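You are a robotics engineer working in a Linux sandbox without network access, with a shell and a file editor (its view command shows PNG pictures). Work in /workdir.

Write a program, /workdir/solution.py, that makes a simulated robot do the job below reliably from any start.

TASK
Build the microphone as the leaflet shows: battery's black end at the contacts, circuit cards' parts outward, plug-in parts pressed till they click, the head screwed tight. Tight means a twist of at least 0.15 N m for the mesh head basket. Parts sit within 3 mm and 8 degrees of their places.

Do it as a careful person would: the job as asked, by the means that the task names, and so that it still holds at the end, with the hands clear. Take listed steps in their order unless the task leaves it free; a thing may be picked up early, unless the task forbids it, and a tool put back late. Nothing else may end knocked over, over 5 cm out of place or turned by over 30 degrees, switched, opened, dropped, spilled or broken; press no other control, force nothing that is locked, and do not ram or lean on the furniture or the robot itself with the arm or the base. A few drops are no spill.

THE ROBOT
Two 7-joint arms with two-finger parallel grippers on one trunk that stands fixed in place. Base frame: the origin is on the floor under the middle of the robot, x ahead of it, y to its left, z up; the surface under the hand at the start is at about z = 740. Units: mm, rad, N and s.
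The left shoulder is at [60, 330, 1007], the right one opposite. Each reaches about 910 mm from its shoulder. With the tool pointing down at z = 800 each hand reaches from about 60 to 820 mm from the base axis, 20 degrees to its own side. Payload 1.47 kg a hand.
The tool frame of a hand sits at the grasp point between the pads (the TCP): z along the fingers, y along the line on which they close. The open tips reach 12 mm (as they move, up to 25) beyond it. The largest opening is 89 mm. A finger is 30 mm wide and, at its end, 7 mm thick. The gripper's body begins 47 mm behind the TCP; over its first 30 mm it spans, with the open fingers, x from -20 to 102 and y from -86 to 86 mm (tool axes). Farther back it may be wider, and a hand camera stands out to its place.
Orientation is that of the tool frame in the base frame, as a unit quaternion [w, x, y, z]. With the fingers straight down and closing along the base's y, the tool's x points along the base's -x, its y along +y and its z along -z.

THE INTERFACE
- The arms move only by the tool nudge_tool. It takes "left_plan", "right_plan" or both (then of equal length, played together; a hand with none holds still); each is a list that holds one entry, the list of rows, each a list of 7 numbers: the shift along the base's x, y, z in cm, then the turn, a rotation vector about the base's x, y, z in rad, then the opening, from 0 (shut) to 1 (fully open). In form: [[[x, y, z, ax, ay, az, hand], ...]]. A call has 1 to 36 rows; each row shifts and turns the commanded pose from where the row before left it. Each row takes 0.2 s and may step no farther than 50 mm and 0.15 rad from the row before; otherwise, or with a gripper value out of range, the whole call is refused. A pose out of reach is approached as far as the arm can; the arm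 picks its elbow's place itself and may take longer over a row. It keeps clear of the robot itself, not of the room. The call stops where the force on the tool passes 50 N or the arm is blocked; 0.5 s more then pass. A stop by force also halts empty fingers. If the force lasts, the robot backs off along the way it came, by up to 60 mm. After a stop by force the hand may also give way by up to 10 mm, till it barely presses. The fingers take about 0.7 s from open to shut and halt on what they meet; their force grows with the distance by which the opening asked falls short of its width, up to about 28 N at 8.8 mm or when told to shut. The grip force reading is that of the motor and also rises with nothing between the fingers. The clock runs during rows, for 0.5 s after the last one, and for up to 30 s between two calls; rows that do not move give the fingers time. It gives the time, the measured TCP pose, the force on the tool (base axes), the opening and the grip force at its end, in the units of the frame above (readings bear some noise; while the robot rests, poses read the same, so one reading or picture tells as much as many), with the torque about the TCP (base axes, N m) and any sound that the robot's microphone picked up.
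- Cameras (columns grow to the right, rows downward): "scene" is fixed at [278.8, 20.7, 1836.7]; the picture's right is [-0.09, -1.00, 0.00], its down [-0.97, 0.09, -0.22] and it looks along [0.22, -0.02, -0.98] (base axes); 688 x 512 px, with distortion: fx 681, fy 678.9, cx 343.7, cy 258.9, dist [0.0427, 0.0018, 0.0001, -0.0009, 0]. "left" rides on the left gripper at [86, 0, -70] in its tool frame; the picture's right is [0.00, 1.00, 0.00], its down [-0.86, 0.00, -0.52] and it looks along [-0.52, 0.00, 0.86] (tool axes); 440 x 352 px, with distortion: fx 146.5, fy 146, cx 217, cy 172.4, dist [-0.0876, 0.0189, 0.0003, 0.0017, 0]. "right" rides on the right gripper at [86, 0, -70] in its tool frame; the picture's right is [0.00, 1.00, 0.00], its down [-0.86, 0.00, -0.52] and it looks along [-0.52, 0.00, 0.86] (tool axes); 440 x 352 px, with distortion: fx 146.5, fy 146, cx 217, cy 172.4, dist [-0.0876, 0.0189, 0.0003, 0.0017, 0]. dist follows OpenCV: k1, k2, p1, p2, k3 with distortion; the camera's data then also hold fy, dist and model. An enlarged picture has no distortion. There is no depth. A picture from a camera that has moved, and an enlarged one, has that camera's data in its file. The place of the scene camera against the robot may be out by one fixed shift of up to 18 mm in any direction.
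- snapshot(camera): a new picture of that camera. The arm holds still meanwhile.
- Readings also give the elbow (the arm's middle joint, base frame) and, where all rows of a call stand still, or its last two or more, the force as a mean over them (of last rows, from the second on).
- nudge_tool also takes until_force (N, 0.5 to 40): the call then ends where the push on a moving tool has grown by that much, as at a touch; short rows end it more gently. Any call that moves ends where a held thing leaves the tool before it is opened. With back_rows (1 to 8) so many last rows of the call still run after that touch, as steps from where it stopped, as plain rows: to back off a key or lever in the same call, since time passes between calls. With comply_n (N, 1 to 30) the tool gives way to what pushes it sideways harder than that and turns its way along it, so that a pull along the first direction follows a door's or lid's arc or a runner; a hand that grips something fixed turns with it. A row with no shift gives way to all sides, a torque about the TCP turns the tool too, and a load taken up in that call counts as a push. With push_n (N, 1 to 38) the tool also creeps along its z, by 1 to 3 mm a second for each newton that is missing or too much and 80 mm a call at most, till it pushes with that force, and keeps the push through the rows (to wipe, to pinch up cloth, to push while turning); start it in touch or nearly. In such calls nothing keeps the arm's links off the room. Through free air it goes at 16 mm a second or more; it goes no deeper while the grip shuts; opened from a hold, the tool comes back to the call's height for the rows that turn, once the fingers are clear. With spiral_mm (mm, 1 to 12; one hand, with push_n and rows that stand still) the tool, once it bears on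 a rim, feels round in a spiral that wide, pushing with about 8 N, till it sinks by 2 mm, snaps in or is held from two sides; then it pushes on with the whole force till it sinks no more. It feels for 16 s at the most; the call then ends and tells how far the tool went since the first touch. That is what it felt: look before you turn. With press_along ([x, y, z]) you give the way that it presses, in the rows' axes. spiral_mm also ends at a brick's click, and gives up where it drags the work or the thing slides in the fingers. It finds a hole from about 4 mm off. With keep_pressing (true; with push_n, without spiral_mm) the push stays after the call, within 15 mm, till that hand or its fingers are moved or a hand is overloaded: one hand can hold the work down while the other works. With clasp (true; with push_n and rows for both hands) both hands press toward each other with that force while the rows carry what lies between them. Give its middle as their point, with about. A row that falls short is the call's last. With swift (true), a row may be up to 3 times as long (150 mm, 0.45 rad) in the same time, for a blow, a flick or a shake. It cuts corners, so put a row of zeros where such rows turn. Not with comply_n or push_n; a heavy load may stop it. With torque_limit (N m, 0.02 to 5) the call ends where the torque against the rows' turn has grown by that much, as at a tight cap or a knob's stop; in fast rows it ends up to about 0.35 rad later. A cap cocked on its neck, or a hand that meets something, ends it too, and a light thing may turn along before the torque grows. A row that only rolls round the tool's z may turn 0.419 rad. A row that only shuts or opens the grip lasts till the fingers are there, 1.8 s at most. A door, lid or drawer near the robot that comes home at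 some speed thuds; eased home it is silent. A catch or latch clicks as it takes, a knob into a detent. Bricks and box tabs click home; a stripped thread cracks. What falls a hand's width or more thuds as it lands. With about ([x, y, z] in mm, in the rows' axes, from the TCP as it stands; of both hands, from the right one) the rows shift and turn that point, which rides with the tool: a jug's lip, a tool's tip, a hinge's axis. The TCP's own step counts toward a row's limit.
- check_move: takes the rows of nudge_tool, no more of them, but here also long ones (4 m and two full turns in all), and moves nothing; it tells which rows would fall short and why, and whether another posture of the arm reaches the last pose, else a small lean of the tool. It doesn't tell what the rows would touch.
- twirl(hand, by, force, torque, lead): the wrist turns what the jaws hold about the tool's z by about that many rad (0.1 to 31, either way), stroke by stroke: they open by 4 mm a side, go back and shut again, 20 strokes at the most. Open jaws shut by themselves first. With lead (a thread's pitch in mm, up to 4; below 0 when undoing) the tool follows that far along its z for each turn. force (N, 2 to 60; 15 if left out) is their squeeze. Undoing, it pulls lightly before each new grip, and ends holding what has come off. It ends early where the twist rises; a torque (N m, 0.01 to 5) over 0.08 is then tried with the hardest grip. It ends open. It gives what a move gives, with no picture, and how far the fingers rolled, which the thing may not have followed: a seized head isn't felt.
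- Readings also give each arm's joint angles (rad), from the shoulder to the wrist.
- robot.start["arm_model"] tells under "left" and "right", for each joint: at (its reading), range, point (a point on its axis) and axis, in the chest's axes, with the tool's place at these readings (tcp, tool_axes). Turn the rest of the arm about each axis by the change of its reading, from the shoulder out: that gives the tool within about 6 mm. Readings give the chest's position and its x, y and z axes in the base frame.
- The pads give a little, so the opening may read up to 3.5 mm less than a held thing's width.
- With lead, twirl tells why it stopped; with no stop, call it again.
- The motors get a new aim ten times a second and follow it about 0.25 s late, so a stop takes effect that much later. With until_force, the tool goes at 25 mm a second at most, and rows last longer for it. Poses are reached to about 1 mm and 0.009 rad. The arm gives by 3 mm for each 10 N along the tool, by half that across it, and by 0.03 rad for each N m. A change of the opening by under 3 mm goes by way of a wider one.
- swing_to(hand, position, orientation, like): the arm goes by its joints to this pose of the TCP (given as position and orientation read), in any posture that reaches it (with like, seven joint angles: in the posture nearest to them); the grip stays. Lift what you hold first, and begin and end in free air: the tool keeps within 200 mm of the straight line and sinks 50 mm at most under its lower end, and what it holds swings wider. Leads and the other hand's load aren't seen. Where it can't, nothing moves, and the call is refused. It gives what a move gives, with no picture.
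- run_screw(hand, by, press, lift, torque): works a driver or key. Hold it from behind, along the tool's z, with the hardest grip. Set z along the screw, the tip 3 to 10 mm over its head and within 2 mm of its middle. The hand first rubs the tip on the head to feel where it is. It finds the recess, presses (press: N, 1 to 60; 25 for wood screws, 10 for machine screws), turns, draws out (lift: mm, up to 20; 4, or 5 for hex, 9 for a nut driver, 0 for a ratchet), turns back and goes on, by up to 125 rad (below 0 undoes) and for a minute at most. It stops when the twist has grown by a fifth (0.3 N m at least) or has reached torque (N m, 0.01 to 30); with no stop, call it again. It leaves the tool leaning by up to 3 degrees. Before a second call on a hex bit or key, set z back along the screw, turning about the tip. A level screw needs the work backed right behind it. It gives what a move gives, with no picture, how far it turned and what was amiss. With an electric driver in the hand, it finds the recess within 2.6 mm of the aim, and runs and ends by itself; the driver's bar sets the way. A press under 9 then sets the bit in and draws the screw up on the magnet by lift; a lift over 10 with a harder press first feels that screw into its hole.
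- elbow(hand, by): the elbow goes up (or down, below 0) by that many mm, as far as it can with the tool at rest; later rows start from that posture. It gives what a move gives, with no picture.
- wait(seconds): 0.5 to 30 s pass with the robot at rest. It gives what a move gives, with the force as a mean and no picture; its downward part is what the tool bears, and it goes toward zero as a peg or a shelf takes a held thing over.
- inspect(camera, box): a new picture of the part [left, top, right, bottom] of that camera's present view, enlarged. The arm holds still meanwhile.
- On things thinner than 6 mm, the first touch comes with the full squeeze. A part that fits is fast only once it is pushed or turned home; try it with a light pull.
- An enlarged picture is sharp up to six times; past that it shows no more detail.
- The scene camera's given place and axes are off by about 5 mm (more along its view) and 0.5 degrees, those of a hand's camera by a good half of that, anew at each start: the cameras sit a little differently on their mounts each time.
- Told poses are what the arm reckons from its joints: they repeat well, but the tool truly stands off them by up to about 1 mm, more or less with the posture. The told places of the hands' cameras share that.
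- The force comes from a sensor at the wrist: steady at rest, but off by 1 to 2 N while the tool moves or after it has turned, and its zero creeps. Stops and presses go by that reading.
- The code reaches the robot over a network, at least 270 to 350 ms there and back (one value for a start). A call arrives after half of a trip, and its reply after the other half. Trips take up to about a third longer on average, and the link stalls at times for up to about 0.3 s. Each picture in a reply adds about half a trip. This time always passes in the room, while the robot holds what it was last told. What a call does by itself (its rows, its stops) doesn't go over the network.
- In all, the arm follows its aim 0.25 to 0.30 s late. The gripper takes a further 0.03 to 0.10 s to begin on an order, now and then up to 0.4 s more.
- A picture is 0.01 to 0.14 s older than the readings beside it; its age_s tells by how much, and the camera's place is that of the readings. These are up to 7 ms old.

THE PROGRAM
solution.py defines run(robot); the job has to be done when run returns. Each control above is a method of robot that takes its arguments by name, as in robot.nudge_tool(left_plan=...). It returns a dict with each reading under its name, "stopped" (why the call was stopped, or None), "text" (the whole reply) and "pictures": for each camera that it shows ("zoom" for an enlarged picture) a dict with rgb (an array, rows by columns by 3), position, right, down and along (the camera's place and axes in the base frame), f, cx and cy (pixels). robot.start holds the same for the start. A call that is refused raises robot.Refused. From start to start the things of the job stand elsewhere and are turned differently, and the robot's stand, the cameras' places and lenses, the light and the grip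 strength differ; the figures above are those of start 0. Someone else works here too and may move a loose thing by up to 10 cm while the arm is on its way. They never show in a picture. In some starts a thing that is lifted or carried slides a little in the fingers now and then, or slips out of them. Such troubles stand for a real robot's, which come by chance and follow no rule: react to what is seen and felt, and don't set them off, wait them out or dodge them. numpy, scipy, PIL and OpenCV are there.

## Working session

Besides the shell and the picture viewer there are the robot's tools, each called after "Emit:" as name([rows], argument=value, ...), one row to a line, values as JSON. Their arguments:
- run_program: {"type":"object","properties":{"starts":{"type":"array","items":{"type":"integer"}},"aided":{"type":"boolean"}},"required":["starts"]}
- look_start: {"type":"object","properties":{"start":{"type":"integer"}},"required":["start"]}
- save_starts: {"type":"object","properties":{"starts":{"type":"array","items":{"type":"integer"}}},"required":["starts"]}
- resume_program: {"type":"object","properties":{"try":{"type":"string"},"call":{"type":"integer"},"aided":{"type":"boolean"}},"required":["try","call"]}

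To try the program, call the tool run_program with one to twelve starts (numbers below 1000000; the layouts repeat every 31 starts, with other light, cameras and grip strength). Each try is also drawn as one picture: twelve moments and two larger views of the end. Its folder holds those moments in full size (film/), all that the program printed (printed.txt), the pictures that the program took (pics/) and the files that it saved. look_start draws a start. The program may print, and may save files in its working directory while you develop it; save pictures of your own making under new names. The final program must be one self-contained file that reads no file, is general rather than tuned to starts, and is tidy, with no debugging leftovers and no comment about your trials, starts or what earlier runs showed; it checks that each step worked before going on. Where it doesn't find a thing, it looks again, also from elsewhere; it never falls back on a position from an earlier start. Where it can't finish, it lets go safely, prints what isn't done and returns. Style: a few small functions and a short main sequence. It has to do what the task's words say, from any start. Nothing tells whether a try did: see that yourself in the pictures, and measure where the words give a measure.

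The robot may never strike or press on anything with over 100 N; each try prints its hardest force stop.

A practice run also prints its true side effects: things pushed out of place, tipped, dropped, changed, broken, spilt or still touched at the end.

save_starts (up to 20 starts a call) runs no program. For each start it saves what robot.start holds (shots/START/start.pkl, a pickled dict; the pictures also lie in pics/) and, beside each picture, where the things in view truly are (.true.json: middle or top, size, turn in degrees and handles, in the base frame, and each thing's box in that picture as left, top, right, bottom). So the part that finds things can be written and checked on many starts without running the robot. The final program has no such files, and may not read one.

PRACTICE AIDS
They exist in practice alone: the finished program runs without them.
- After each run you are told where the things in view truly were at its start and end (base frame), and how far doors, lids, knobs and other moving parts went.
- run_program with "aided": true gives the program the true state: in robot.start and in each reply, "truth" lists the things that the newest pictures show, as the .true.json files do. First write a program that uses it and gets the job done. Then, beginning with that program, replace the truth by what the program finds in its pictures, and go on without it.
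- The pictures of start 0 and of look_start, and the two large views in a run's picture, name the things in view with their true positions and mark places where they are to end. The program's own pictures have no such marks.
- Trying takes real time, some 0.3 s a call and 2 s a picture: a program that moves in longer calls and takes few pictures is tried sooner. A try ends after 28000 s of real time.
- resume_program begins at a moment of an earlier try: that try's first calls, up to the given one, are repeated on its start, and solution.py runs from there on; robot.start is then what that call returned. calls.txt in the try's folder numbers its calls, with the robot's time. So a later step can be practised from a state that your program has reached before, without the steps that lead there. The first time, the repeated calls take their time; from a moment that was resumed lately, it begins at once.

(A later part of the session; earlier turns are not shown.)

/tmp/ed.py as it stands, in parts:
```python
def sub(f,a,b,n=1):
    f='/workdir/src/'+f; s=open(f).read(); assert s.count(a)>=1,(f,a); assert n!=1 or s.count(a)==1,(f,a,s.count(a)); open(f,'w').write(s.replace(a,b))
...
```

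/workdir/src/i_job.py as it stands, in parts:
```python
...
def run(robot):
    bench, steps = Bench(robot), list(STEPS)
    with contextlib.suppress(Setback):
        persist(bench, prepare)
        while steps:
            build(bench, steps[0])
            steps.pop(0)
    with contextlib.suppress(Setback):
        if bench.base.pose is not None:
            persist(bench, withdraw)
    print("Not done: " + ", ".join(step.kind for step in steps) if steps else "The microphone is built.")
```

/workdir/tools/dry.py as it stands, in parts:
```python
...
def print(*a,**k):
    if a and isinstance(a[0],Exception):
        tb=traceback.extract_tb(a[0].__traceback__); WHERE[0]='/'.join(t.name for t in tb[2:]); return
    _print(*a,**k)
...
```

```bash
cd /workdir && sed -n 15,50p src/h_bench.py && sed -n 200,226p src/h_bench.py && sed -n 268,345p src/i_job.py
```

```text
    view = hand.overview(np.array([225, ys[0]]), np.array([970, ys[1]]))
    dumpview(view, 'over_%s_%d' % (hand.name, CALLS[0])) #DEV
    return view


class Bench:
    """The hands, and what is known of the things on the table."""

    def __init__(self, robot):
        self.sounds = []
        self.hands = [Hand(robot, name, self.sounds) for name in ("left", "right")]
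        self.hands[1].other, self.hands[0].other = self.hands
        self.base, self.holders, self.leaflet = Thing("base"), Thing("holders"), Thing("leaflet")
        self.loose = [Thing(step.kind) for step in STEPS]
        self.in_holders = {}
        for kind, T in HELD:
            self.in_holders[next(part for part in self.loose if part.kind == kind and part not in self.in_holders)] = T
        self.parked, self.uncalibrated, self.surveys, self.stale = set(), [], 0, True
        self.setbacks = (Setback, robot.Refused)

    @property
    def mat(self):
        return self.holders.pose

    @property
    def floor(self):
        return Floor(self.mat, self.base.pose)

    @property
    def clicked(self):
        """Whether the part at hand was heard to snap in, and not to pop out since."""
        return self.sounds[-1:] == ["snap"]

    def things(self, *without):
        """All that stands on the table in a known place."""
        without = [*without, *[hand.load for hand in self.hands]]
        if min(shares) < 0.33:
            self.stale = True
            raise Setback("the desk base is not where it was seen")
        self.base.pose = exact

    def lose(self, part):
        part.not_at.append(part.centre)
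        part.pose = None
        self.in_holders.pop(part, None)

    def free_spots(self, part):
        """Places on the mat with room for a part, the handiest first."""
        points = np.array([(x, y, 0) for x, y in grid(MAT[0] / 2, 15)])
        points = place(self.mat, points[np.all(np.abs(points[:, :2]) < MAT[:2] / 2 - part.shape.radius - 5, axis=1)])
        room = self.space(part).tree.query(points + 10 * Z)[0] - part.shape.radius
        far = np.max([norm(points - hand.arm.shoulder * [1, 1, 0] - points * Z) for hand in self.hands], axis=0)
        costs = 4 * np.clip(1 - room / 70, 0, None) ** 2 + ((far - 560) / 130) ** 2
        return distinct(part.shape, [pose(points[k]) for k in np.argsort(costs) if room[k] > -part.shape.radius / 2], 90, 1, 4)

    def build_in(self, part, seat):
        BUILT.append((part.kind, seat)) #DEV
        self.loose.remove(part)
        self.sounds.clear()
        self.base.shape = Shape(*self.base.shape.pieces, *[piece.moved(seat) for piece in part.shape.pieces])
        for hand in self.hands:
            hand.failed_at.clear()
    bench.examine(hand, part, *hand.two_views(bench.space(), stand, part.corners))
    change, goal = difference(seen, part.pose, part.shape.centre), part.pose @ grip
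    room = room_costs(bench.space(part), goal[None], plan.width, opening, 0.7)[0]
    if norm(change[:3]) > 8 or norm(change[3:]) > 0.2 or not np.isfinite(room):
        return
    stand = stand_off(bench.space(), goal, opening)
    seize(hand, part, plan, stand, goal)
    bench.in_holders.pop(part, None)
    with backing_out(hand, opening, stand):
        lift_out(bench, hand)
    check_hold(hand)


def hand_over(bench, giving, taking):
    """Passes the held part to the other hand."""
    giver, taker, part = giving.hand, taking.hand, giving.hand.load
    giver.travel(bench.space(), giving.stand.pose, giving.stand.joints)
    bench.parked.discard(taker)
    taker.grip(taking.stand.opening)
    taker.travel(bench.space(), backed(taking.stand.pose, 45), taking.stand.joints)
    views, others = [taker.view(part.corners)], [(hand_shape(round(giver.opening)), giver.pose)]
    part.pose = fit(part.shape, part.pose, views, trust(1.0, 0.7), others, 2.0)
    log('hand over', difference(giver.pose @ giver.grasp, part.pose, part.shape.centre), support(part.shape, part.pose, views, others)); dumpview(views[0], 'over_%d' % CALLS[0], kind=part.kind, T=part.pose) #DEV
    seize(taker, part, taking, backed(part.pose @ taking.grip, 35), part.pose @ taking.grip)
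    let_go(giver, giving.stand.opening)
    bench.use(taker)
    check_hold(taker)


def seek(bench, part, step):
    """Looks for a lost part, by turns where a survey would miss it and all over the bench; gives it if it is in place."""
    seat, known = bench.base.pose @ step.seat, [thing.pose[:3, 3] for thing in bench.things()]
    holders = [bench.mat @ T for kind, T in HELD if kind == part.kind]
    hideouts = [T for T in holders if norm(known - T[:3, 3]).min() > 10] + [seat]
    if part.lost_at is not None:
        part.leads, part.lost_at = [T for T in hideouts if norm((T[:3, 3] - part.lost_at)[:2]) < 45], None
    if not part.leads:
        part.leads = hideouts
        return bench.survey()
    part.pose, part.examined = part.leads.pop(), False
    log('lead', part.kind, shortpose(part.pose)) #DEV
    if norm(part.pose[:3, 3] - seat[:3, 3]) < 20:
        check_seat(bench, look_at(bench, part)[0], part, step, 9 if step.kind == "basket" else 3)
        return part if part.fast or not step.clicks else None


def fetch(bench, step):
    """Picks up the step's part, or looks for it."""
    for part in bench.loose:
        if part.kind == step.kind and part.pose is None:
            return seek(bench, part, step)
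    part, plan = choose(bench, step)
    if plan:
        log('=====', part.kind, plan.hand.name, '%.1f' % plan.cost, plan.width, place(plan.grip, [0, 0, tip(plan.width)]), 'lean %.0f' % angle(plan.grip[:3, 2], -Z), 'slope %.0f' % angle(plan.stand.pose[:3, 2], -Z), plan.stand.opening) #DEV
        with remembering(plan.hand, plan.stand):
            take(bench, part, plan)
    elif not part.examined:
        part.examined = True
        hand, views = look_at(bench, part)
        bench.examine(hand, part, views)
    else:
        bench.lose(part)
        raise Setback("there is no room to take the %s" % part.kind)


# ---------------------------------------------------------------- putting

def let_go(hand, opening):
    """Opens the fingers and draws them back."""
    part, hand.load = hand.load, None
    hand.grip(opening)
    depth = tip(opening) - place(inverse(hand.pose), part.corners)[:, 2].min()
    hand.line(backed(hand.aim, np.clip(depth, 0, 50) + 20), 12)


def set_down(bench, hand, stand):
    """Lays the held part on the mat."""
    part = hand.load
```

```bash
cd /workdir && cat > /tmp/e1.py <<'EOF'
exec(open('/tmp/ed.py').read())
sub('h_bench.py','''        self.sounds = []
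''','''        self.sounds, self.faults = [], []
''')
sub('h_bench.py','''        self.loose.remove(part)
        self.sounds.clear()
''','''        self.loose.remove(part)
        if self.sounds[:1] == ["pop"]:
            self.faults.append("a plug-in part that popped out while the %s went in" % part.kind)
        self.sounds.clear()
''')
sub('i_job.py','''    print("Not done: " + ", ".join(step.kind for step in steps) if steps else "The microphone is built.")''',
'''    undone = bench.faults + [step.kind for step in steps]
    print("Not done: " + ", ".join(undone) if undone else "The microphone is built.")''')
EOF
python3 /tmp/e1.py && ./build.sh dev/exp2.py && grep -c drop_inj solution.py; tail -5 solution.py; cp -r src /tmp/src_036
```

```text
0
    except Exception as e: log(traceback.format_exc()[-1500:]); print('FAILED',repr(e)[:200])
    try: persist(bench,withdraw)
    except Exception as e: log(traceback.format_exc()[-1500:]); print('WITHDRAW FAILED',repr(e)[:200])
    print('done',done,'calls',CALLS[0],'sim',SIMT[0],'real',round(time.time()-T0),'cpu',round(time.process_time()))
RESUME=None; UPTO=15; TRIES=18
```

Emit:
run_program(starts=[25,26,27,28,29,30])

```text
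start 25: the program ran to its end; ended at 1480 s after 739 calls; force stops 0; side effects: none; picture: runs/036_start25/film.png
truly, at the start (base frame, mm): microphone desk base middle [550.0, -160.0, 768.0], turned -90.0 degrees; rubber damping ring middle [408.0, 228.0, 756.0], turned -138.0 degrees; preamp circuit card middle [631.0, 100.0, 780.0], turned -90.0 degrees; preamp circuit card middle [631.0, 175.0, 780.0], turned -90.0 degrees; microphone body tube middle [412.0, -151.0, 785.0], turned 24.0 degrees; brass trim ring middle [535.0, -345.0, 765.0], turned -90.0 degrees; nine volt battery middle [346.0, 114.0, 753.0], turned -18.0 degrees; microphone frame middle [680.0, -43.0, 805.0], turned 61.0 degrees; capsule deck middle [692.0, 146.0, 758.0], turned 180.0 degrees; capsule saddle middle [625.0, 137.0, 761.0], turned -71.0 degrees; microphone capsule middle [501.0, 158.0, 754.0], turned 169.0 degrees; mesh head basket middle [495.0, -452.0, 785.0], turned 70.0 degrees; battery cover middle [649.0, 264.0, 760.0], turned 124.0 degrees; gain knob middle [670.0, -213.0, 758.0], turned -106.0 degrees; mute button cap middle [435.0, -237.0, 756.0], turned -64.0 degrees; pop filter middle [595.0, -480.0, 850.0], turned -90.0 degrees
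truly, at the end (base frame, mm): microphone desk base middle [550.0, -160.0, 768.0], turned -90.0 degrees; rubber damping ring middle [590.0, -161.0, 780.0], turned -64.0 degrees; preamp circuit card middle [598.0, -160.0, 844.0], turned 89.0 degrees; preamp circuit card middle [583.0, -160.0, 844.0], turned -90.0 degrees; microphone body tube middle [590.0, -160.0, 843.0], turned 173.0 degrees; brass trim ring middle [591.0, -161.0, 887.0], turned 15.0 degrees; nine volt battery middle [525.0, -94.0, 782.0], turned -90.0 degrees; microphone frame middle [590.0, -160.0, 831.0], turned -91.0 degrees; capsule deck middle [590.0, -160.0, 889.0], turned 89.0 degrees; capsule saddle middle [590.0, -160.0, 898.0], turned 90.0 degrees; microphone capsule middle [590.0, -160.0, 923.0], turned 90.0 degrees; mesh head basket middle [590.0, -160.0, 928.0], turned 60.0 degrees; battery cover middle [526.0, -94.0, 784.0], turned 90.0 degrees; gain knob middle [502.0, -226.0, 785.0], turned -167.0 degrees; mute button cap middle [555.0, -226.0, 783.0], turned 180.0 degrees; pop filter middle [505.0, -160.0, 874.0], turned -88.0 degrees
done 15 calls 739 sim 1479.7 real 2147 cpu 191

start 26: the program ran to its end; ended at 1455 s after 782 calls; force stops 0; side effects: none; picture: runs/036_start26/film.png
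truly, at the start (base frame, mm): microphone desk base middle [638.0, -61.0, 768.0], turned -5.0 degrees; rubber damping ring middle [417.0, -231.0, 756.0], turned -120.0 degrees; preamp circuit card middle [681.0, 200.0, 780.0], turned -90.0 degrees; preamp circuit card middle [681.0, 275.0, 780.0], turned -90.0 degrees; microphone body tube middle [572.0, 172.0, 785.0], turned -27.0 degrees; brass trim ring middle [585.0, -245.0, 765.0], turned -90.0 degrees; nine volt battery middle [440.0, 233.0, 758.0], turned -106.0 degrees; microphone frame middle [766.0, 258.0, 796.0], turned -91.0 degrees; capsule deck middle [638.0, 347.0, 758.0], turned -2.0 degrees; capsule saddle middle [593.0, 410.0, 753.0], turned -16.0 degrees; microphone capsule middle [554.0, 318.0, 758.0], turned -93.0 degrees; mesh head basket middle [555.0, -417.0, 785.0], turned -109.0 degrees; battery cover middle [419.0, 105.0, 760.0], turned 113.0 degrees; gain knob middle [532.0, -300.0, 758.0], turned 4.0 degrees; mute button cap middle [786.0, -261.0, 747.0], turned -108.0 degrees; pop filter middle [645.0, -380.0, 850.0], turned -90.0 degrees
truly, at the end (base frame, mm): microphone desk base middle [638.0, -61.0, 768.0], turned -5.0 degrees; rubber damping ring middle [641.0, -21.0, 780.0], turned -65.0 degrees; preamp circuit card middle [642.0, -29.0, 844.0], turned -5.0 degrees; preamp circuit card middle [643.0, -13.0, 844.0], turned 174.0 degrees; microphone body tube middle [642.0, -20.0, 843.0], turned 57.0 degrees; brass trim ring middle [642.0, -20.0, 887.0], turned -80.0 degrees; nine volt battery middle [570.0, -80.0, 782.0], turned -5.0 degrees; microphone frame middle [642.0, -21.0, 831.0], turned 175.0 degrees; capsule deck middle [642.0, -21.0, 889.0], turned -5.0 degrees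; capsule saddle middle [642.0, -21.0, 898.0], turned -5.0 degrees; microphone capsule middle [642.0, -21.0, 923.0], turned -6.0 degrees; mesh head basket middle [642.0, -21.0, 928.0], turned 27.0 degrees; battery cover middle [570.0, -80.0, 784.0], turned -5.0 degrees; gain knob middle [700.0, -114.0, 785.0], turned -93.0 degrees; mute button cap middle [704.0, -62.0, 783.0], turned -95.0 degrees; pop filter middle [634.0, -106.0, 874.0], turned -3.0 degrees
the fingers did not close on the capsule
the capsule is not where it was seen
done 15 calls 782 sim 1455.0 real 2097 cpu 191

start 27: the program ran to its end; ended at 1407 s after 731 calls; force stops 0; side effects: none; picture: runs/036_start27/film.png
truly, at the start (base frame, mm): microphone desk base middle [622.0, -6.0, 768.0], turned 175.0 degrees; rubber damping ring middle [431.0, 119.0, 756.0], turned -80.0 degrees; preamp circuit card middle [693.0, 294.0, 780.0], turned -89.0 degrees; preamp circuit card middle [692.0, 369.0, 780.0], turned -89.0 degrees; microphone body tube middle [616.0, 177.0, 785.0], turned -59.0 degrees; brass trim ring middle [603.0, -152.0, 765.0], turned -89.0 degrees; nine volt battery middle [517.0, 253.0, 758.0], turned -148.0 degrees; microphone frame middle [780.0, 345.0, 796.0], turned 101.0 degrees; capsule deck middle [638.0, 346.0, 758.0], turned 176.0 degrees; capsule saddle middle [674.0, 410.0, 761.0], turned -102.0 degrees; microphone capsule middle [444.0, 227.0, 754.0], turned 110.0 degrees; mesh head basket middle [613.0, -321.0, 785.0], turned -161.0 degrees; battery cover middle [445.0, 301.0, 760.0], turned -170.0 degrees; gain knob middle [389.0, 192.0, 749.0], turned -130.0 degrees; mute button cap middle [550.0, 171.0, 756.0], turned -171.0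 degrees; pop filter middle [665.0, -286.0, 850.0], turned -89.0 degrees
truly, at the end (base frame, mm): microphone desk base middle [623.0, -6.0, 768.0], turned 175.0 degrees; rubber damping ring middle [619.0, -45.0, 780.0], turned -19.0 degrees; preamp circuit card middle [620.0, -38.0, 844.0], turned 176.0 degrees; preamp circuit card middle [619.0, -53.0, 844.0], turned -5.0 degrees; microphone body tube middle [620.0, -45.0, 843.0], turned 116.0 degrees; brass trim ring middle [620.0, -46.0, 887.0], turned -64.0 degrees; nine volt battery middle [690.0, 14.0, 782.0], turned 175.0 degrees; microphone frame middle [619.0, -46.0, 831.0], turned -5.0 degrees; capsule deck middle [619.0, -46.0, 889.0], turned -5.0 degrees; capsule saddle middle [619.0, -46.0, 898.0], turned 176.0 degrees; microphone capsule middle [619.0, -46.0, 923.0], turned -4.0 degrees; mesh head basket middle [619.0, -46.0, 928.0], turned -178.0 degrees; battery cover middle [691.0, 14.0, 784.0], turned 175.0 degrees; gain knob middle [561.0, 47.0, 785.0], turned -74.0 degrees; mute button cap middle [556.0, -5.0, 783.0], turned 175.0 degrees; pop filter middle [626.0, 39.0, 874.0], turned 176.0 degrees
the deck is not where it was seen
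done 15 calls 731 sim 1406.7 real 2004 cpu 196

start 28: the program ran to its end; ended at 1475 s after 760 calls; force stops 0; side effects: none; picture: runs/036_start28/film.png
truly, at the start (base frame, mm): microphone desk base middle [500.0, -110.0, 768.0], turned -90.0 degrees; rubber damping ring middle [348.0, -130.0, 756.0], turned 81.0 degrees; preamp circuit card middle [581.0, 150.0, 780.0], turned -90.0 degrees; preamp circuit card middle [581.0, 225.0, 780.0], turned -90.0 degrees; microphone body tube middle [516.0, 258.0, 785.0], turned 24.0 degrees; brass trim ring middle [485.0, -295.0, 765.0], turned -90.0 degrees; nine volt battery middle [371.0, 186.0, 758.0], turned -103.0 degrees; microphone frame middle [596.0, 322.0, 796.0], turned 167.0 degrees; capsule deck middle [636.0, -26.0, 758.0], turned 76.0 degrees; capsule saddle middle [658.0, 101.0, 753.0], turned -118.0 degrees; microphone capsule middle [308.0, 29.0, 760.0], turned 80.0 degrees; mesh head basket middle [326.0, -359.0, 785.0], turned 74.0 degrees; battery cover middle [336.0, -50.0, 760.0], turned 97.0 degrees; gain knob middle [629.0, -115.0, 758.0], turned 102.0 degrees; mute button cap middle [671.0, -265.0, 747.0], turned 34.0 degrees; pop filter middle [545.0, -430.0, 850.0], turned -90.0 degrees
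truly, at the end (base frame, mm): microphone desk base middle [500.0, -110.0, 768.0], turned -90.0 degrees; rubber damping ring middle [541.0, -110.0, 780.0], turned -173.0 degrees; preamp circuit card middle [533.0, -110.0, 844.0], turned -90.0 degrees; preamp circuit card middle [548.0, -109.0, 844.0], turned 91.0 degrees; microphone body tube middle [541.0, -110.0, 843.0], turned -95.0 degrees; brass trim ring middle [541.0, -109.0, 887.0], turned -135.0 degrees; nine volt battery middle [476.0, -44.0, 782.0], turned -90.0 degrees; microphone frame middle [540.0, -110.0, 831.0], turned 90.0 degrees; capsule deck middle [540.0, -110.0, 889.0], turned -90.0 degrees; capsule saddle middle [540.0, -110.0, 898.0], turned 90.0 degrees; microphone capsule middle [540.0, -110.0, 923.0], turned -90.0 degrees; mesh head basket middle [540.0, -110.0, 928.0], turned 81.0 degrees; battery cover middle [475.0, -44.0, 784.0], turned 90.0 degrees; gain knob middle [452.0, -176.0, 785.0], turned -62.0 degrees; mute button cap middle [505.0, -176.0, 783.0], turned -90.0 degrees; pop filter middle [455.0, -110.0, 874.0], turned -92.0 degrees
the fingers did not close on the battery
the battery is not where it was seen
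done 15 calls 760 sim 1475.0 real 2138 cpu 255

start 29: the program ran to its end; ended at 1590 s after 783 calls; force stops 0; side effects: none; picture: runs/036_start29/film.png
truly, at the start (base frame, mm): microphone desk base middle [592.0, 0.0, 768.0], turned -115.0 degrees; rubber damping ring middle [674.0, -174.0, 756.0], turned -99.0 degrees; preamp circuit card middle [643.0, 203.0, 780.0], turned -92.0 degrees; preamp circuit card middle [645.0, 278.0, 780.0], turned -92.0 degrees; microphone body tube middle [595.0, 344.0, 785.0], turned 75.0 degrees; brass trim ring middle [533.0, -239.0, 765.0], turned -92.0 degrees; nine volt battery middle [409.0, 225.0, 758.0], turned -52.0 degrees; microphone frame middle [430.0, 321.0, 805.0], turned 87.0 degrees; capsule deck middle [590.0, 229.0, 758.0], turned 22.0 degrees; capsule saddle middle [564.0, 153.0, 761.0], turned -68.0 degrees; microphone capsule middle [411.0, -40.0, 754.0], turned -153.0 degrees; mesh head basket middle [736.0, -398.0, 766.0], turned 88.0 degrees; battery cover middle [405.0, 93.0, 760.0], turned -97.0 degrees; gain knob middle [512.0, -319.0, 758.0], turned 167.0 degrees; mute button cap middle [370.0, -260.0, 756.0], turned -145.0 degrees; pop filter middle [589.0, -375.0, 850.0], turned -92.0 degrees
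truly, at the end (base frame, mm): microphone desk base middle [593.0, -3.0, 768.0], turned -117.0 degrees; rubber damping ring middle [629.0, -21.0, 780.0], turned -139.0 degrees; preamp circuit card middle [622.0, -17.0, 844.0], turned -116.0 degrees; preamp circuit card middle [636.0, -24.0, 844.0], turned 64.0 degrees; microphone body tube middle [629.0, -21.0, 843.0], turned -161.0 degrees; brass trim ring middle [629.0, -20.0, 887.0], turned 169.0 degrees; nine volt battery middle [600.0, 67.0, 782.0], turned -117.0 degrees; microphone frame middle [629.0, -21.0, 831.0], turned -116.0 degrees; capsule deck middle [629.0, -21.0, 889.0], turned 63.0 degrees; capsule saddle middle [629.0, -21.0, 898.0], turned -116.0 degrees; microphone capsule middle [629.0, -21.0, 923.0], turned 65.0 degrees; mesh head basket middle [629.0, -21.0, 928.0], turned 12.0 degrees; battery cover middle [601.0, 68.0, 784.0], turned -117.0 degrees; gain knob middle [521.0, -40.0, 785.0], turned 3.0 degrees; mute button cap middle [568.0, -64.0, 783.0], turned -117.0 degrees; pop filter middle [553.0, 18.0, 874.0], turned -120.0 degrees
done 15 calls 783 sim 1590.3 real 2210 cpu 199

start 30: the program ran to its end; ended at 1014 s after 591 calls; force stops 0; side effects: none; picture: runs/036_start30/film.png
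truly, at the start (base frame, mm): microphone desk base middle [639.0, 8.0, 768.0], turned 4.0 degrees; rubber damping ring middle [442.0, -132.0, 747.0], turned -106.0 degrees; preamp circuit card middle [731.0, 250.0, 780.0], turned -90.0 degrees; preamp circuit card middle [731.0, 325.0, 780.0], turned -90.0 degrees; microphone body tube middle [846.0, 155.0, 763.0], turned 87.0 degrees; brass trim ring middle [635.0, -195.0, 765.0], turned -90.0 degrees; nine volt battery middle [503.0, 207.0, 758.0], turned -115.0 degrees; microphone frame middle [691.0, 400.0, 805.0], turned -102.0 degrees; capsule deck middle [605.0, 404.0, 758.0], turned 149.0 degrees; capsule saddle middle [760.0, 285.0, 761.0], turned 36.0 degrees; microphone capsule middle [541.0, 384.0, 754.0], turned 68.0 degrees; mesh head basket middle [485.0, -255.0, 785.0], turned 93.0 degrees; battery cover middle [450.0, -33.0, 757.0], turned -148.0 degrees; gain knob middle [788.0, -52.0, 758.0], turned -142.0 degrees; mute button cap middle [568.0, -339.0, 756.0], turned 17.0 degrees; pop filter middle [695.0, -330.0, 850.0], turned -90.0 degrees
truly, at the end (base frame, mm): microphone desk base middle [639.0, 8.0, 768.0], turned 4.0 degrees; rubber damping ring middle [442.0, -132.0, 747.0], turned -106.0 degrees; preamp circuit card middle [731.0, 250.0, 780.0], turned -90.0 degrees; preamp circuit card middle [731.0, 325.0, 780.0], turned -90.0 degrees; microphone body tube middle [846.0, 155.0, 763.0], turned 87.0 degrees; brass trim ring middle [635.0, -195.0, 765.0], turned -90.0 degrees; nine volt battery middle [575.0, -22.0, 782.0], turned 3.0 degrees; microphone frame middle [691.0, 400.0, 805.0], turned -102.0 degrees; capsule deck middle [605.0, 404.0, 758.0], turned 149.0 degrees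; capsule saddle middle [760.0, 285.0, 761.0], turned 36.0 degrees; microphone capsule middle [541.0, 384.0, 754.0], turned 68.0 degrees; mesh head basket middle [485.0, -255.0, 785.0], turned 93.0 degrees; battery cover middle [450.0, -33.0, 757.0], turned -148.0 degrees; gain knob middle [788.0, -52.0, 758.0], turned -142.0 degrees; mute button cap middle [568.0, -339.0, 756.0], turned 17.0 degrees; pop filter middle [695.0, -330.0, 850.0], turned -90.0 degrees
the rubber ring does not sit in its place
the rubber ring does not sit in its place
the rubber ring does not sit in its place
the rubber ring does not sit in its place
the rubber ring does not sit in its place
the rubber ring does not sit in its place
the rubber ring does not sit in its place
the rubber ring does not sit in its place
the rubber ring does not sit in its place
FAILED Setback('giving up')
done 1 calls 591 sim 1013.7 real 1591 cpu 507
```

```bash
cd /workdir && ls runs/036_start30 | head -30 && ls runs/036_start30/pics | head -20; cat tools/lg.sh; head -c 6000 runs/036_start30/log.txt
```

```text
across_145.jpg
across_145.pkl
calib_39.jpg
calib_39.pkl
calib_41.jpg
calib_41.pkl
calib_43.jpg
calib_43.pkl
calib_46.jpg
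calib_46.pkl
calib_48.jpg
calib_48.pkl
calib_50.jpg
calib_50.pkl
calls.txt
exam_129_0.jpg
exam_129_0.pkl
exam_129_1.jpg
exam_129_1.pkl
film
film.png
hold_136.jpg
hold_136.pkl
hold_146.jpg
hold_146.pkl
log.txt
over_left_106.jpg
over_left_106.pkl
over_left_174.jpg
over_left_174.pkl
000_left.json
000_left.png
000_right.json
000_right.png
000_scene.json
000_scene.png
004_zoom.json
004_zoom.png
005_zoom.json
005_zoom.png
006_zoom.json
006_zoom.png
007_zoom.json
007_zoom.png
008_zoom.json
008_zoom.png
009_zoom.json
009_zoom.png
010_zoom.json
010_zoom.png
#!/bin/bash
# lg.sh RUN STEP [LINES] : the log of one step, trimmed
sed -n "/STATE $2 /,/STATE $(($2+1)) /p" /workdir/runs/$1/log.txt | grep -v "until_force.: 2.5\|went True\|arrive miss\|relay spot\|survey base\|STATE" | awk '!/ tap |tighten|stroke/ || (++n%8==1)' | sed -E 's/ [0-9]+s [0-9]+r\]/]/; s/ +/ /g; s/nudge_tool//; s/; the commanded.*//; s/stopped in row/row/; s/the force on the tool changed by as much as was asked.*/touch/' | cut -c1-${W:-170} | head -${3:-40}
[36 8s 61r] base found 0.8518202701591066 (638.5,5.5,748.3) yaw 3.5 z(-0.008,0.002,1.00)
[37 41s 71r]    went True [-0.32 -0.65 -0.53  2.04 -0.32  1.67  0.34] 
[38 46s 75r]    went True [ 0.45  0.65  0.21  1.35 -0.17  0.96 -1.41] 
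[40 52s 80r]    went True [ 0.58  0.53 -0.07  1.63  0.05  0.72 -0.02] 
[42 58s 85r]    went True [ 0.72  0.68 -0.38  1.34  0.3   0.98  1.35] 
[43 58s 86r] calib right base 4 (638.7,9.1,748.6) yaw 3.4 z(-0.000,-0.001,1.00) [ 0.88  1.33 -4.88 -0.09 -0.11  0.08]
[44 66s 90r]    went True [-0.07 -0.75 -0.65  2.02 -0.43  1.74  0.49] 
[45 73s 95r]    went True [ 0.62  0.62 -0.06  1.4   0.03  0.94 -1.51] 
[47 79s 100r]    went True [ 0.81  0.54 -0.35  1.65  0.26  0.73 -0.15] 
[49 85s 105r]    went True [ 0.88  0.71 -0.63  1.38  0.49  1.01  1.24] 
[50 85s 106r] calib left base 4 (638.9,8.1,748.5) yaw 3.5 z(-0.002,0.001,1.00) [ 2.19 -2.09  2.81 -0.05 -0.21 -0.04]
[51 92s 110r]    went True [ 0.11 -0.85 -0.7   2.01 -0.52  1.81  0.59] 
[52 95s 113r]    went True [ 0.76 -0.4  -0.35  1.8  -0.24  1.47  0.4 ] 
[53 100s 116r]    went True [ 0.52 -0.37 -0.19  1.8  -0.15  1.46  0.34] 
[87 100s 148r] survey base 0.67 mat (629.5,-9.2,749.3) yaw -90.1 z(-0.000,-0.001,1.00)
[87 100s 250r] survey battery 0.60 rubber ring 0.00 NONE mute cap 0.82 gain knob 0.61 battery cover 0.58 frame 0.64 tube 0.60 deck 0.58 saddle 0.80 capsule 0.33 basket 0.36
[88 148s 264r]    went True [ 0.68 -0.16 -0.79  1.57 -0.08  1.43 -0.12] 
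[89 151s 266r]    went True [ 0.37 -0.12 -0.52  1.57 -0.02  1.43 -0.16] 
[123 151s 304r] survey base 0.72 mat (629.7,-9.7,749.3) yaw -90.0 z(-0.000,-0.001,1.00)
[123 151s 354r] survey battery 0.67 rubber ring 0.00 NONE mute cap 0.84 gain knob 0.63 battery cover 0.47 frame 0.59 tube 0.62 deck 0.60 saddle 0.80 capsule 0.44 basket 0.26
[123 151s 354r] STATE 0 at call 123
[123 151s 356r] ===== battery left 1.0 26.4 [ 0.   -9.69 10.76] lean 15 slope 15 46.4
[124 202s 371r]    went True [-0.16 -0.7  -0.61  2.03 -0.38  1.71  0.43] 
[125 205s 373r]    went True [ 0.88  0.15 -0.63  2.28  0.05  1.   -0.25] 
[128 209s 376r]    went True [ 0.79  0.45 -0.54  2.    0.22  1.03 -0.33] 
[129 209s 379r] examine battery ['3511/0.65', '3511/0.65'] 6 sup 0.74 (502.8,207.3,749.6) yaw -115.6 z(-0.002,-0.006,1.00) [-0.11 -0.03 -0.11  1.07 -0.12  0.28]
[130 212s 381r]    arrive miss [0.13 0.48 0.03]
[131 214s 382r]    arrive miss [ 0.31  0.14 -0.06]
[132 215s 383r] at part [-0.52 -0.   -0.11] [-0.3 -0.4  0.4]
[136 220s 390r] hold [0.68 0.71 0.74] 0.8 26.2 [ 0.29  0.03  0.12 -0.12 -0.12  0.1 ]
[137 227s 394r]    went True [ 1.08  0.79 -0.64  1.4   0.76  1.03  1.87] 
[140 230s 398r]    went True [ 1.09  0.69 -0.67  1.66  0.81  0.92  1.69] 
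[142 230s 400r] refit base [0.44 0.68] [-0.89 -0.01  1.53  0.39  0.13  0.22] [ 0.78  0.03 -0.07] (638.8,8.1,749.9) yaw 3.7 z(0.001,-0.005,1.00)
[142 230s 401r] across 33 4.3 [-410.43   -0.41   89.16]
[143 238s 409r]    went True [ 1.08 -0.22  0.38  2.6  -0.74  1.39 -0.69] 
[145 238s 411r]    base across [-0.05 -0.13 -0.21 -0.26 -0.44 -0.3 ] [   0.61 1051.96]
[146 238s 412r] hold X [0.68 0.69 0.69] 0.4 26.2 [ 0.37  0.08 -0.76  0.05  0.35 -0.39]
[147 247s 420r]    went True [-0.16 -0.7  -0.61  2.03 -0.38  1.71  0.43] 
[149 249s 422r]    arrive miss [0.45 0.88 0.  ]
[150 251s 423r]    arrive miss [-0.25  0.18  0.  ]
[152 255s 427r] tap 1 height -5.5 [0.06 0.07] [ 0.3  0.  -0.2]
[153 256s 431r] touch: left -0.7 of 6.0 [ 0.   0.1 -0.9]
[153 256s 431r] pushed: left -0.7 [] [ 0.   0.1 -0.9] [-0.14 -0.07  5.34 -0.   -0.01  0.35]
[157 259s 436r] SEAT battery [0.77 0.73 0.3  0.69 0.45 0.45 0.7  0.69 0.69 0.69 0.69] [ 0.41  0.18  2.03 -0.08 -0.13 -0.34] 
[158 259s 437r] SEATED battery 
[158 259s 437r] STATE 1 at call 158
[159 268s 442r]    went True [ 1.4  -0.62 -0.49  1.89 -0.49  1.65  0.88] 
[161 274s 446r]    went True [ 0.41 -0.52  0.09  1.92 -0.08  1.5   0.49] 
[187 274s 471r] survey base 0.67 mat (629.2,-9.2,749.3) yaw -90.1 z(-0.000,-0.001,1.00)
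[187 274s 507r] survey rubber ring 0.00 NONE mute cap 0.73 gain knob 0.65 battery cover 0.69 frame 0.59 tube 0.17 deck 0.75 saddle 0.77 capsule 0.51 basket 0.35
[187 274s 507r] lead rubber ring (635.9,48.2,772.6) yaw 3.5 z(0.003,-0.004,1.00)
[188 320s 527r]    went True [-0.16 -0.71 -0.62  2.03 -0.38  1.71  0.42] 
[189 326s 532r]    went True [ 0.64  0.99 -0.57  0.97  0.49  1.3  -2.45] 
[192 330s 536r]    went True [ 0.89  0.8  -0.63  1.37  0.49  1.12 -2.43] 
[195 330s 539r] SEAT rubber ring [0.23 0.17 0.12 0.08] [ 0.28  0.12  2.31 -1.04  2.37 -0.02] 
[196 335s 541r]    went True [ 0.8   0.87 -0.73  1.28  0.58  1.2  -2.06] 
[198 337s 543r]    went True [ 0.95  0.84 -0.73  1.36  0.58  1.15 -1.95] 
[200 337s 547r] SEAT rubber ring [0.22 0.16 0.08 0.1 ] [-0.08 -0.03 -0.82 -2.19  1.37  0.1 ] 
[200 337s 547r] SETBACK the rubber ring does not sit in its place
[201 346s 552r]    went True [ 1.5   0.34 -1.59  1.38  0.35  1.49 -0.02] 
[203 352s 557r]    went True [ 0.42  0.04 -0.19  1.4  -0.05  1.44  0.23] 
[237 352s 586r] survey base 0.69 mat (629.4,-10.8,749.3) yaw -90.1 z(-0.000,-0.001,1.00)
[237 352s 620r] survey rubber ring 0.00 NONE mute cap 0.78 gain knob 0.62 battery cover 0.58 frame 0.65 tube 0.64 deck 0.57 saddle 0.78 capsule 0.37 basket 0.22
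[237 352s 620r] lead rubber ring (636.7,48.2,772.5) yaw 3.5 z(0.000,-0.002,1.00)
[238 403s 642r]    went True [-0.16 -0.7  -0.61  2.03 -0.38  1.71  0.42] 
[239 406s 645r]    went True [ 0.92  0.74 -0.78  1.53  0.56  1.11 -1.56] 
[242 410s 647r]    went True [ 0.93  0.84 -0.71  1.36  0.55  1.15 -1.41] 
[245 410s 650r] SEAT rubber ring [0.24 0.18 0.12 0.06] [-0.05  0.42  2.34 -2.83  0.36 -0.07] 
[246 414s 652r]    went True [ 1.11  0.68 -0.91  1.71  0.61  1.06 -1.06] 
[248 416s 654r]    went True [ 0.98  0.88 -0.8   1.35  0.64  1.18 -0.92] 
[250 416s 657r] SEAT rubber ring [0.21 0.16 0.12 0.11] [-0.49 -0.24  2.94 -2.91 -1.32  0.11] 
[250 416s 657r] SETBACK the rubber ring does not sit in its place
[251 424s 661r]    went True [ 1.35 -0.56 -0.7   1.79 -0.52  1.58  0.63] 
[253 429s 665r]   
```

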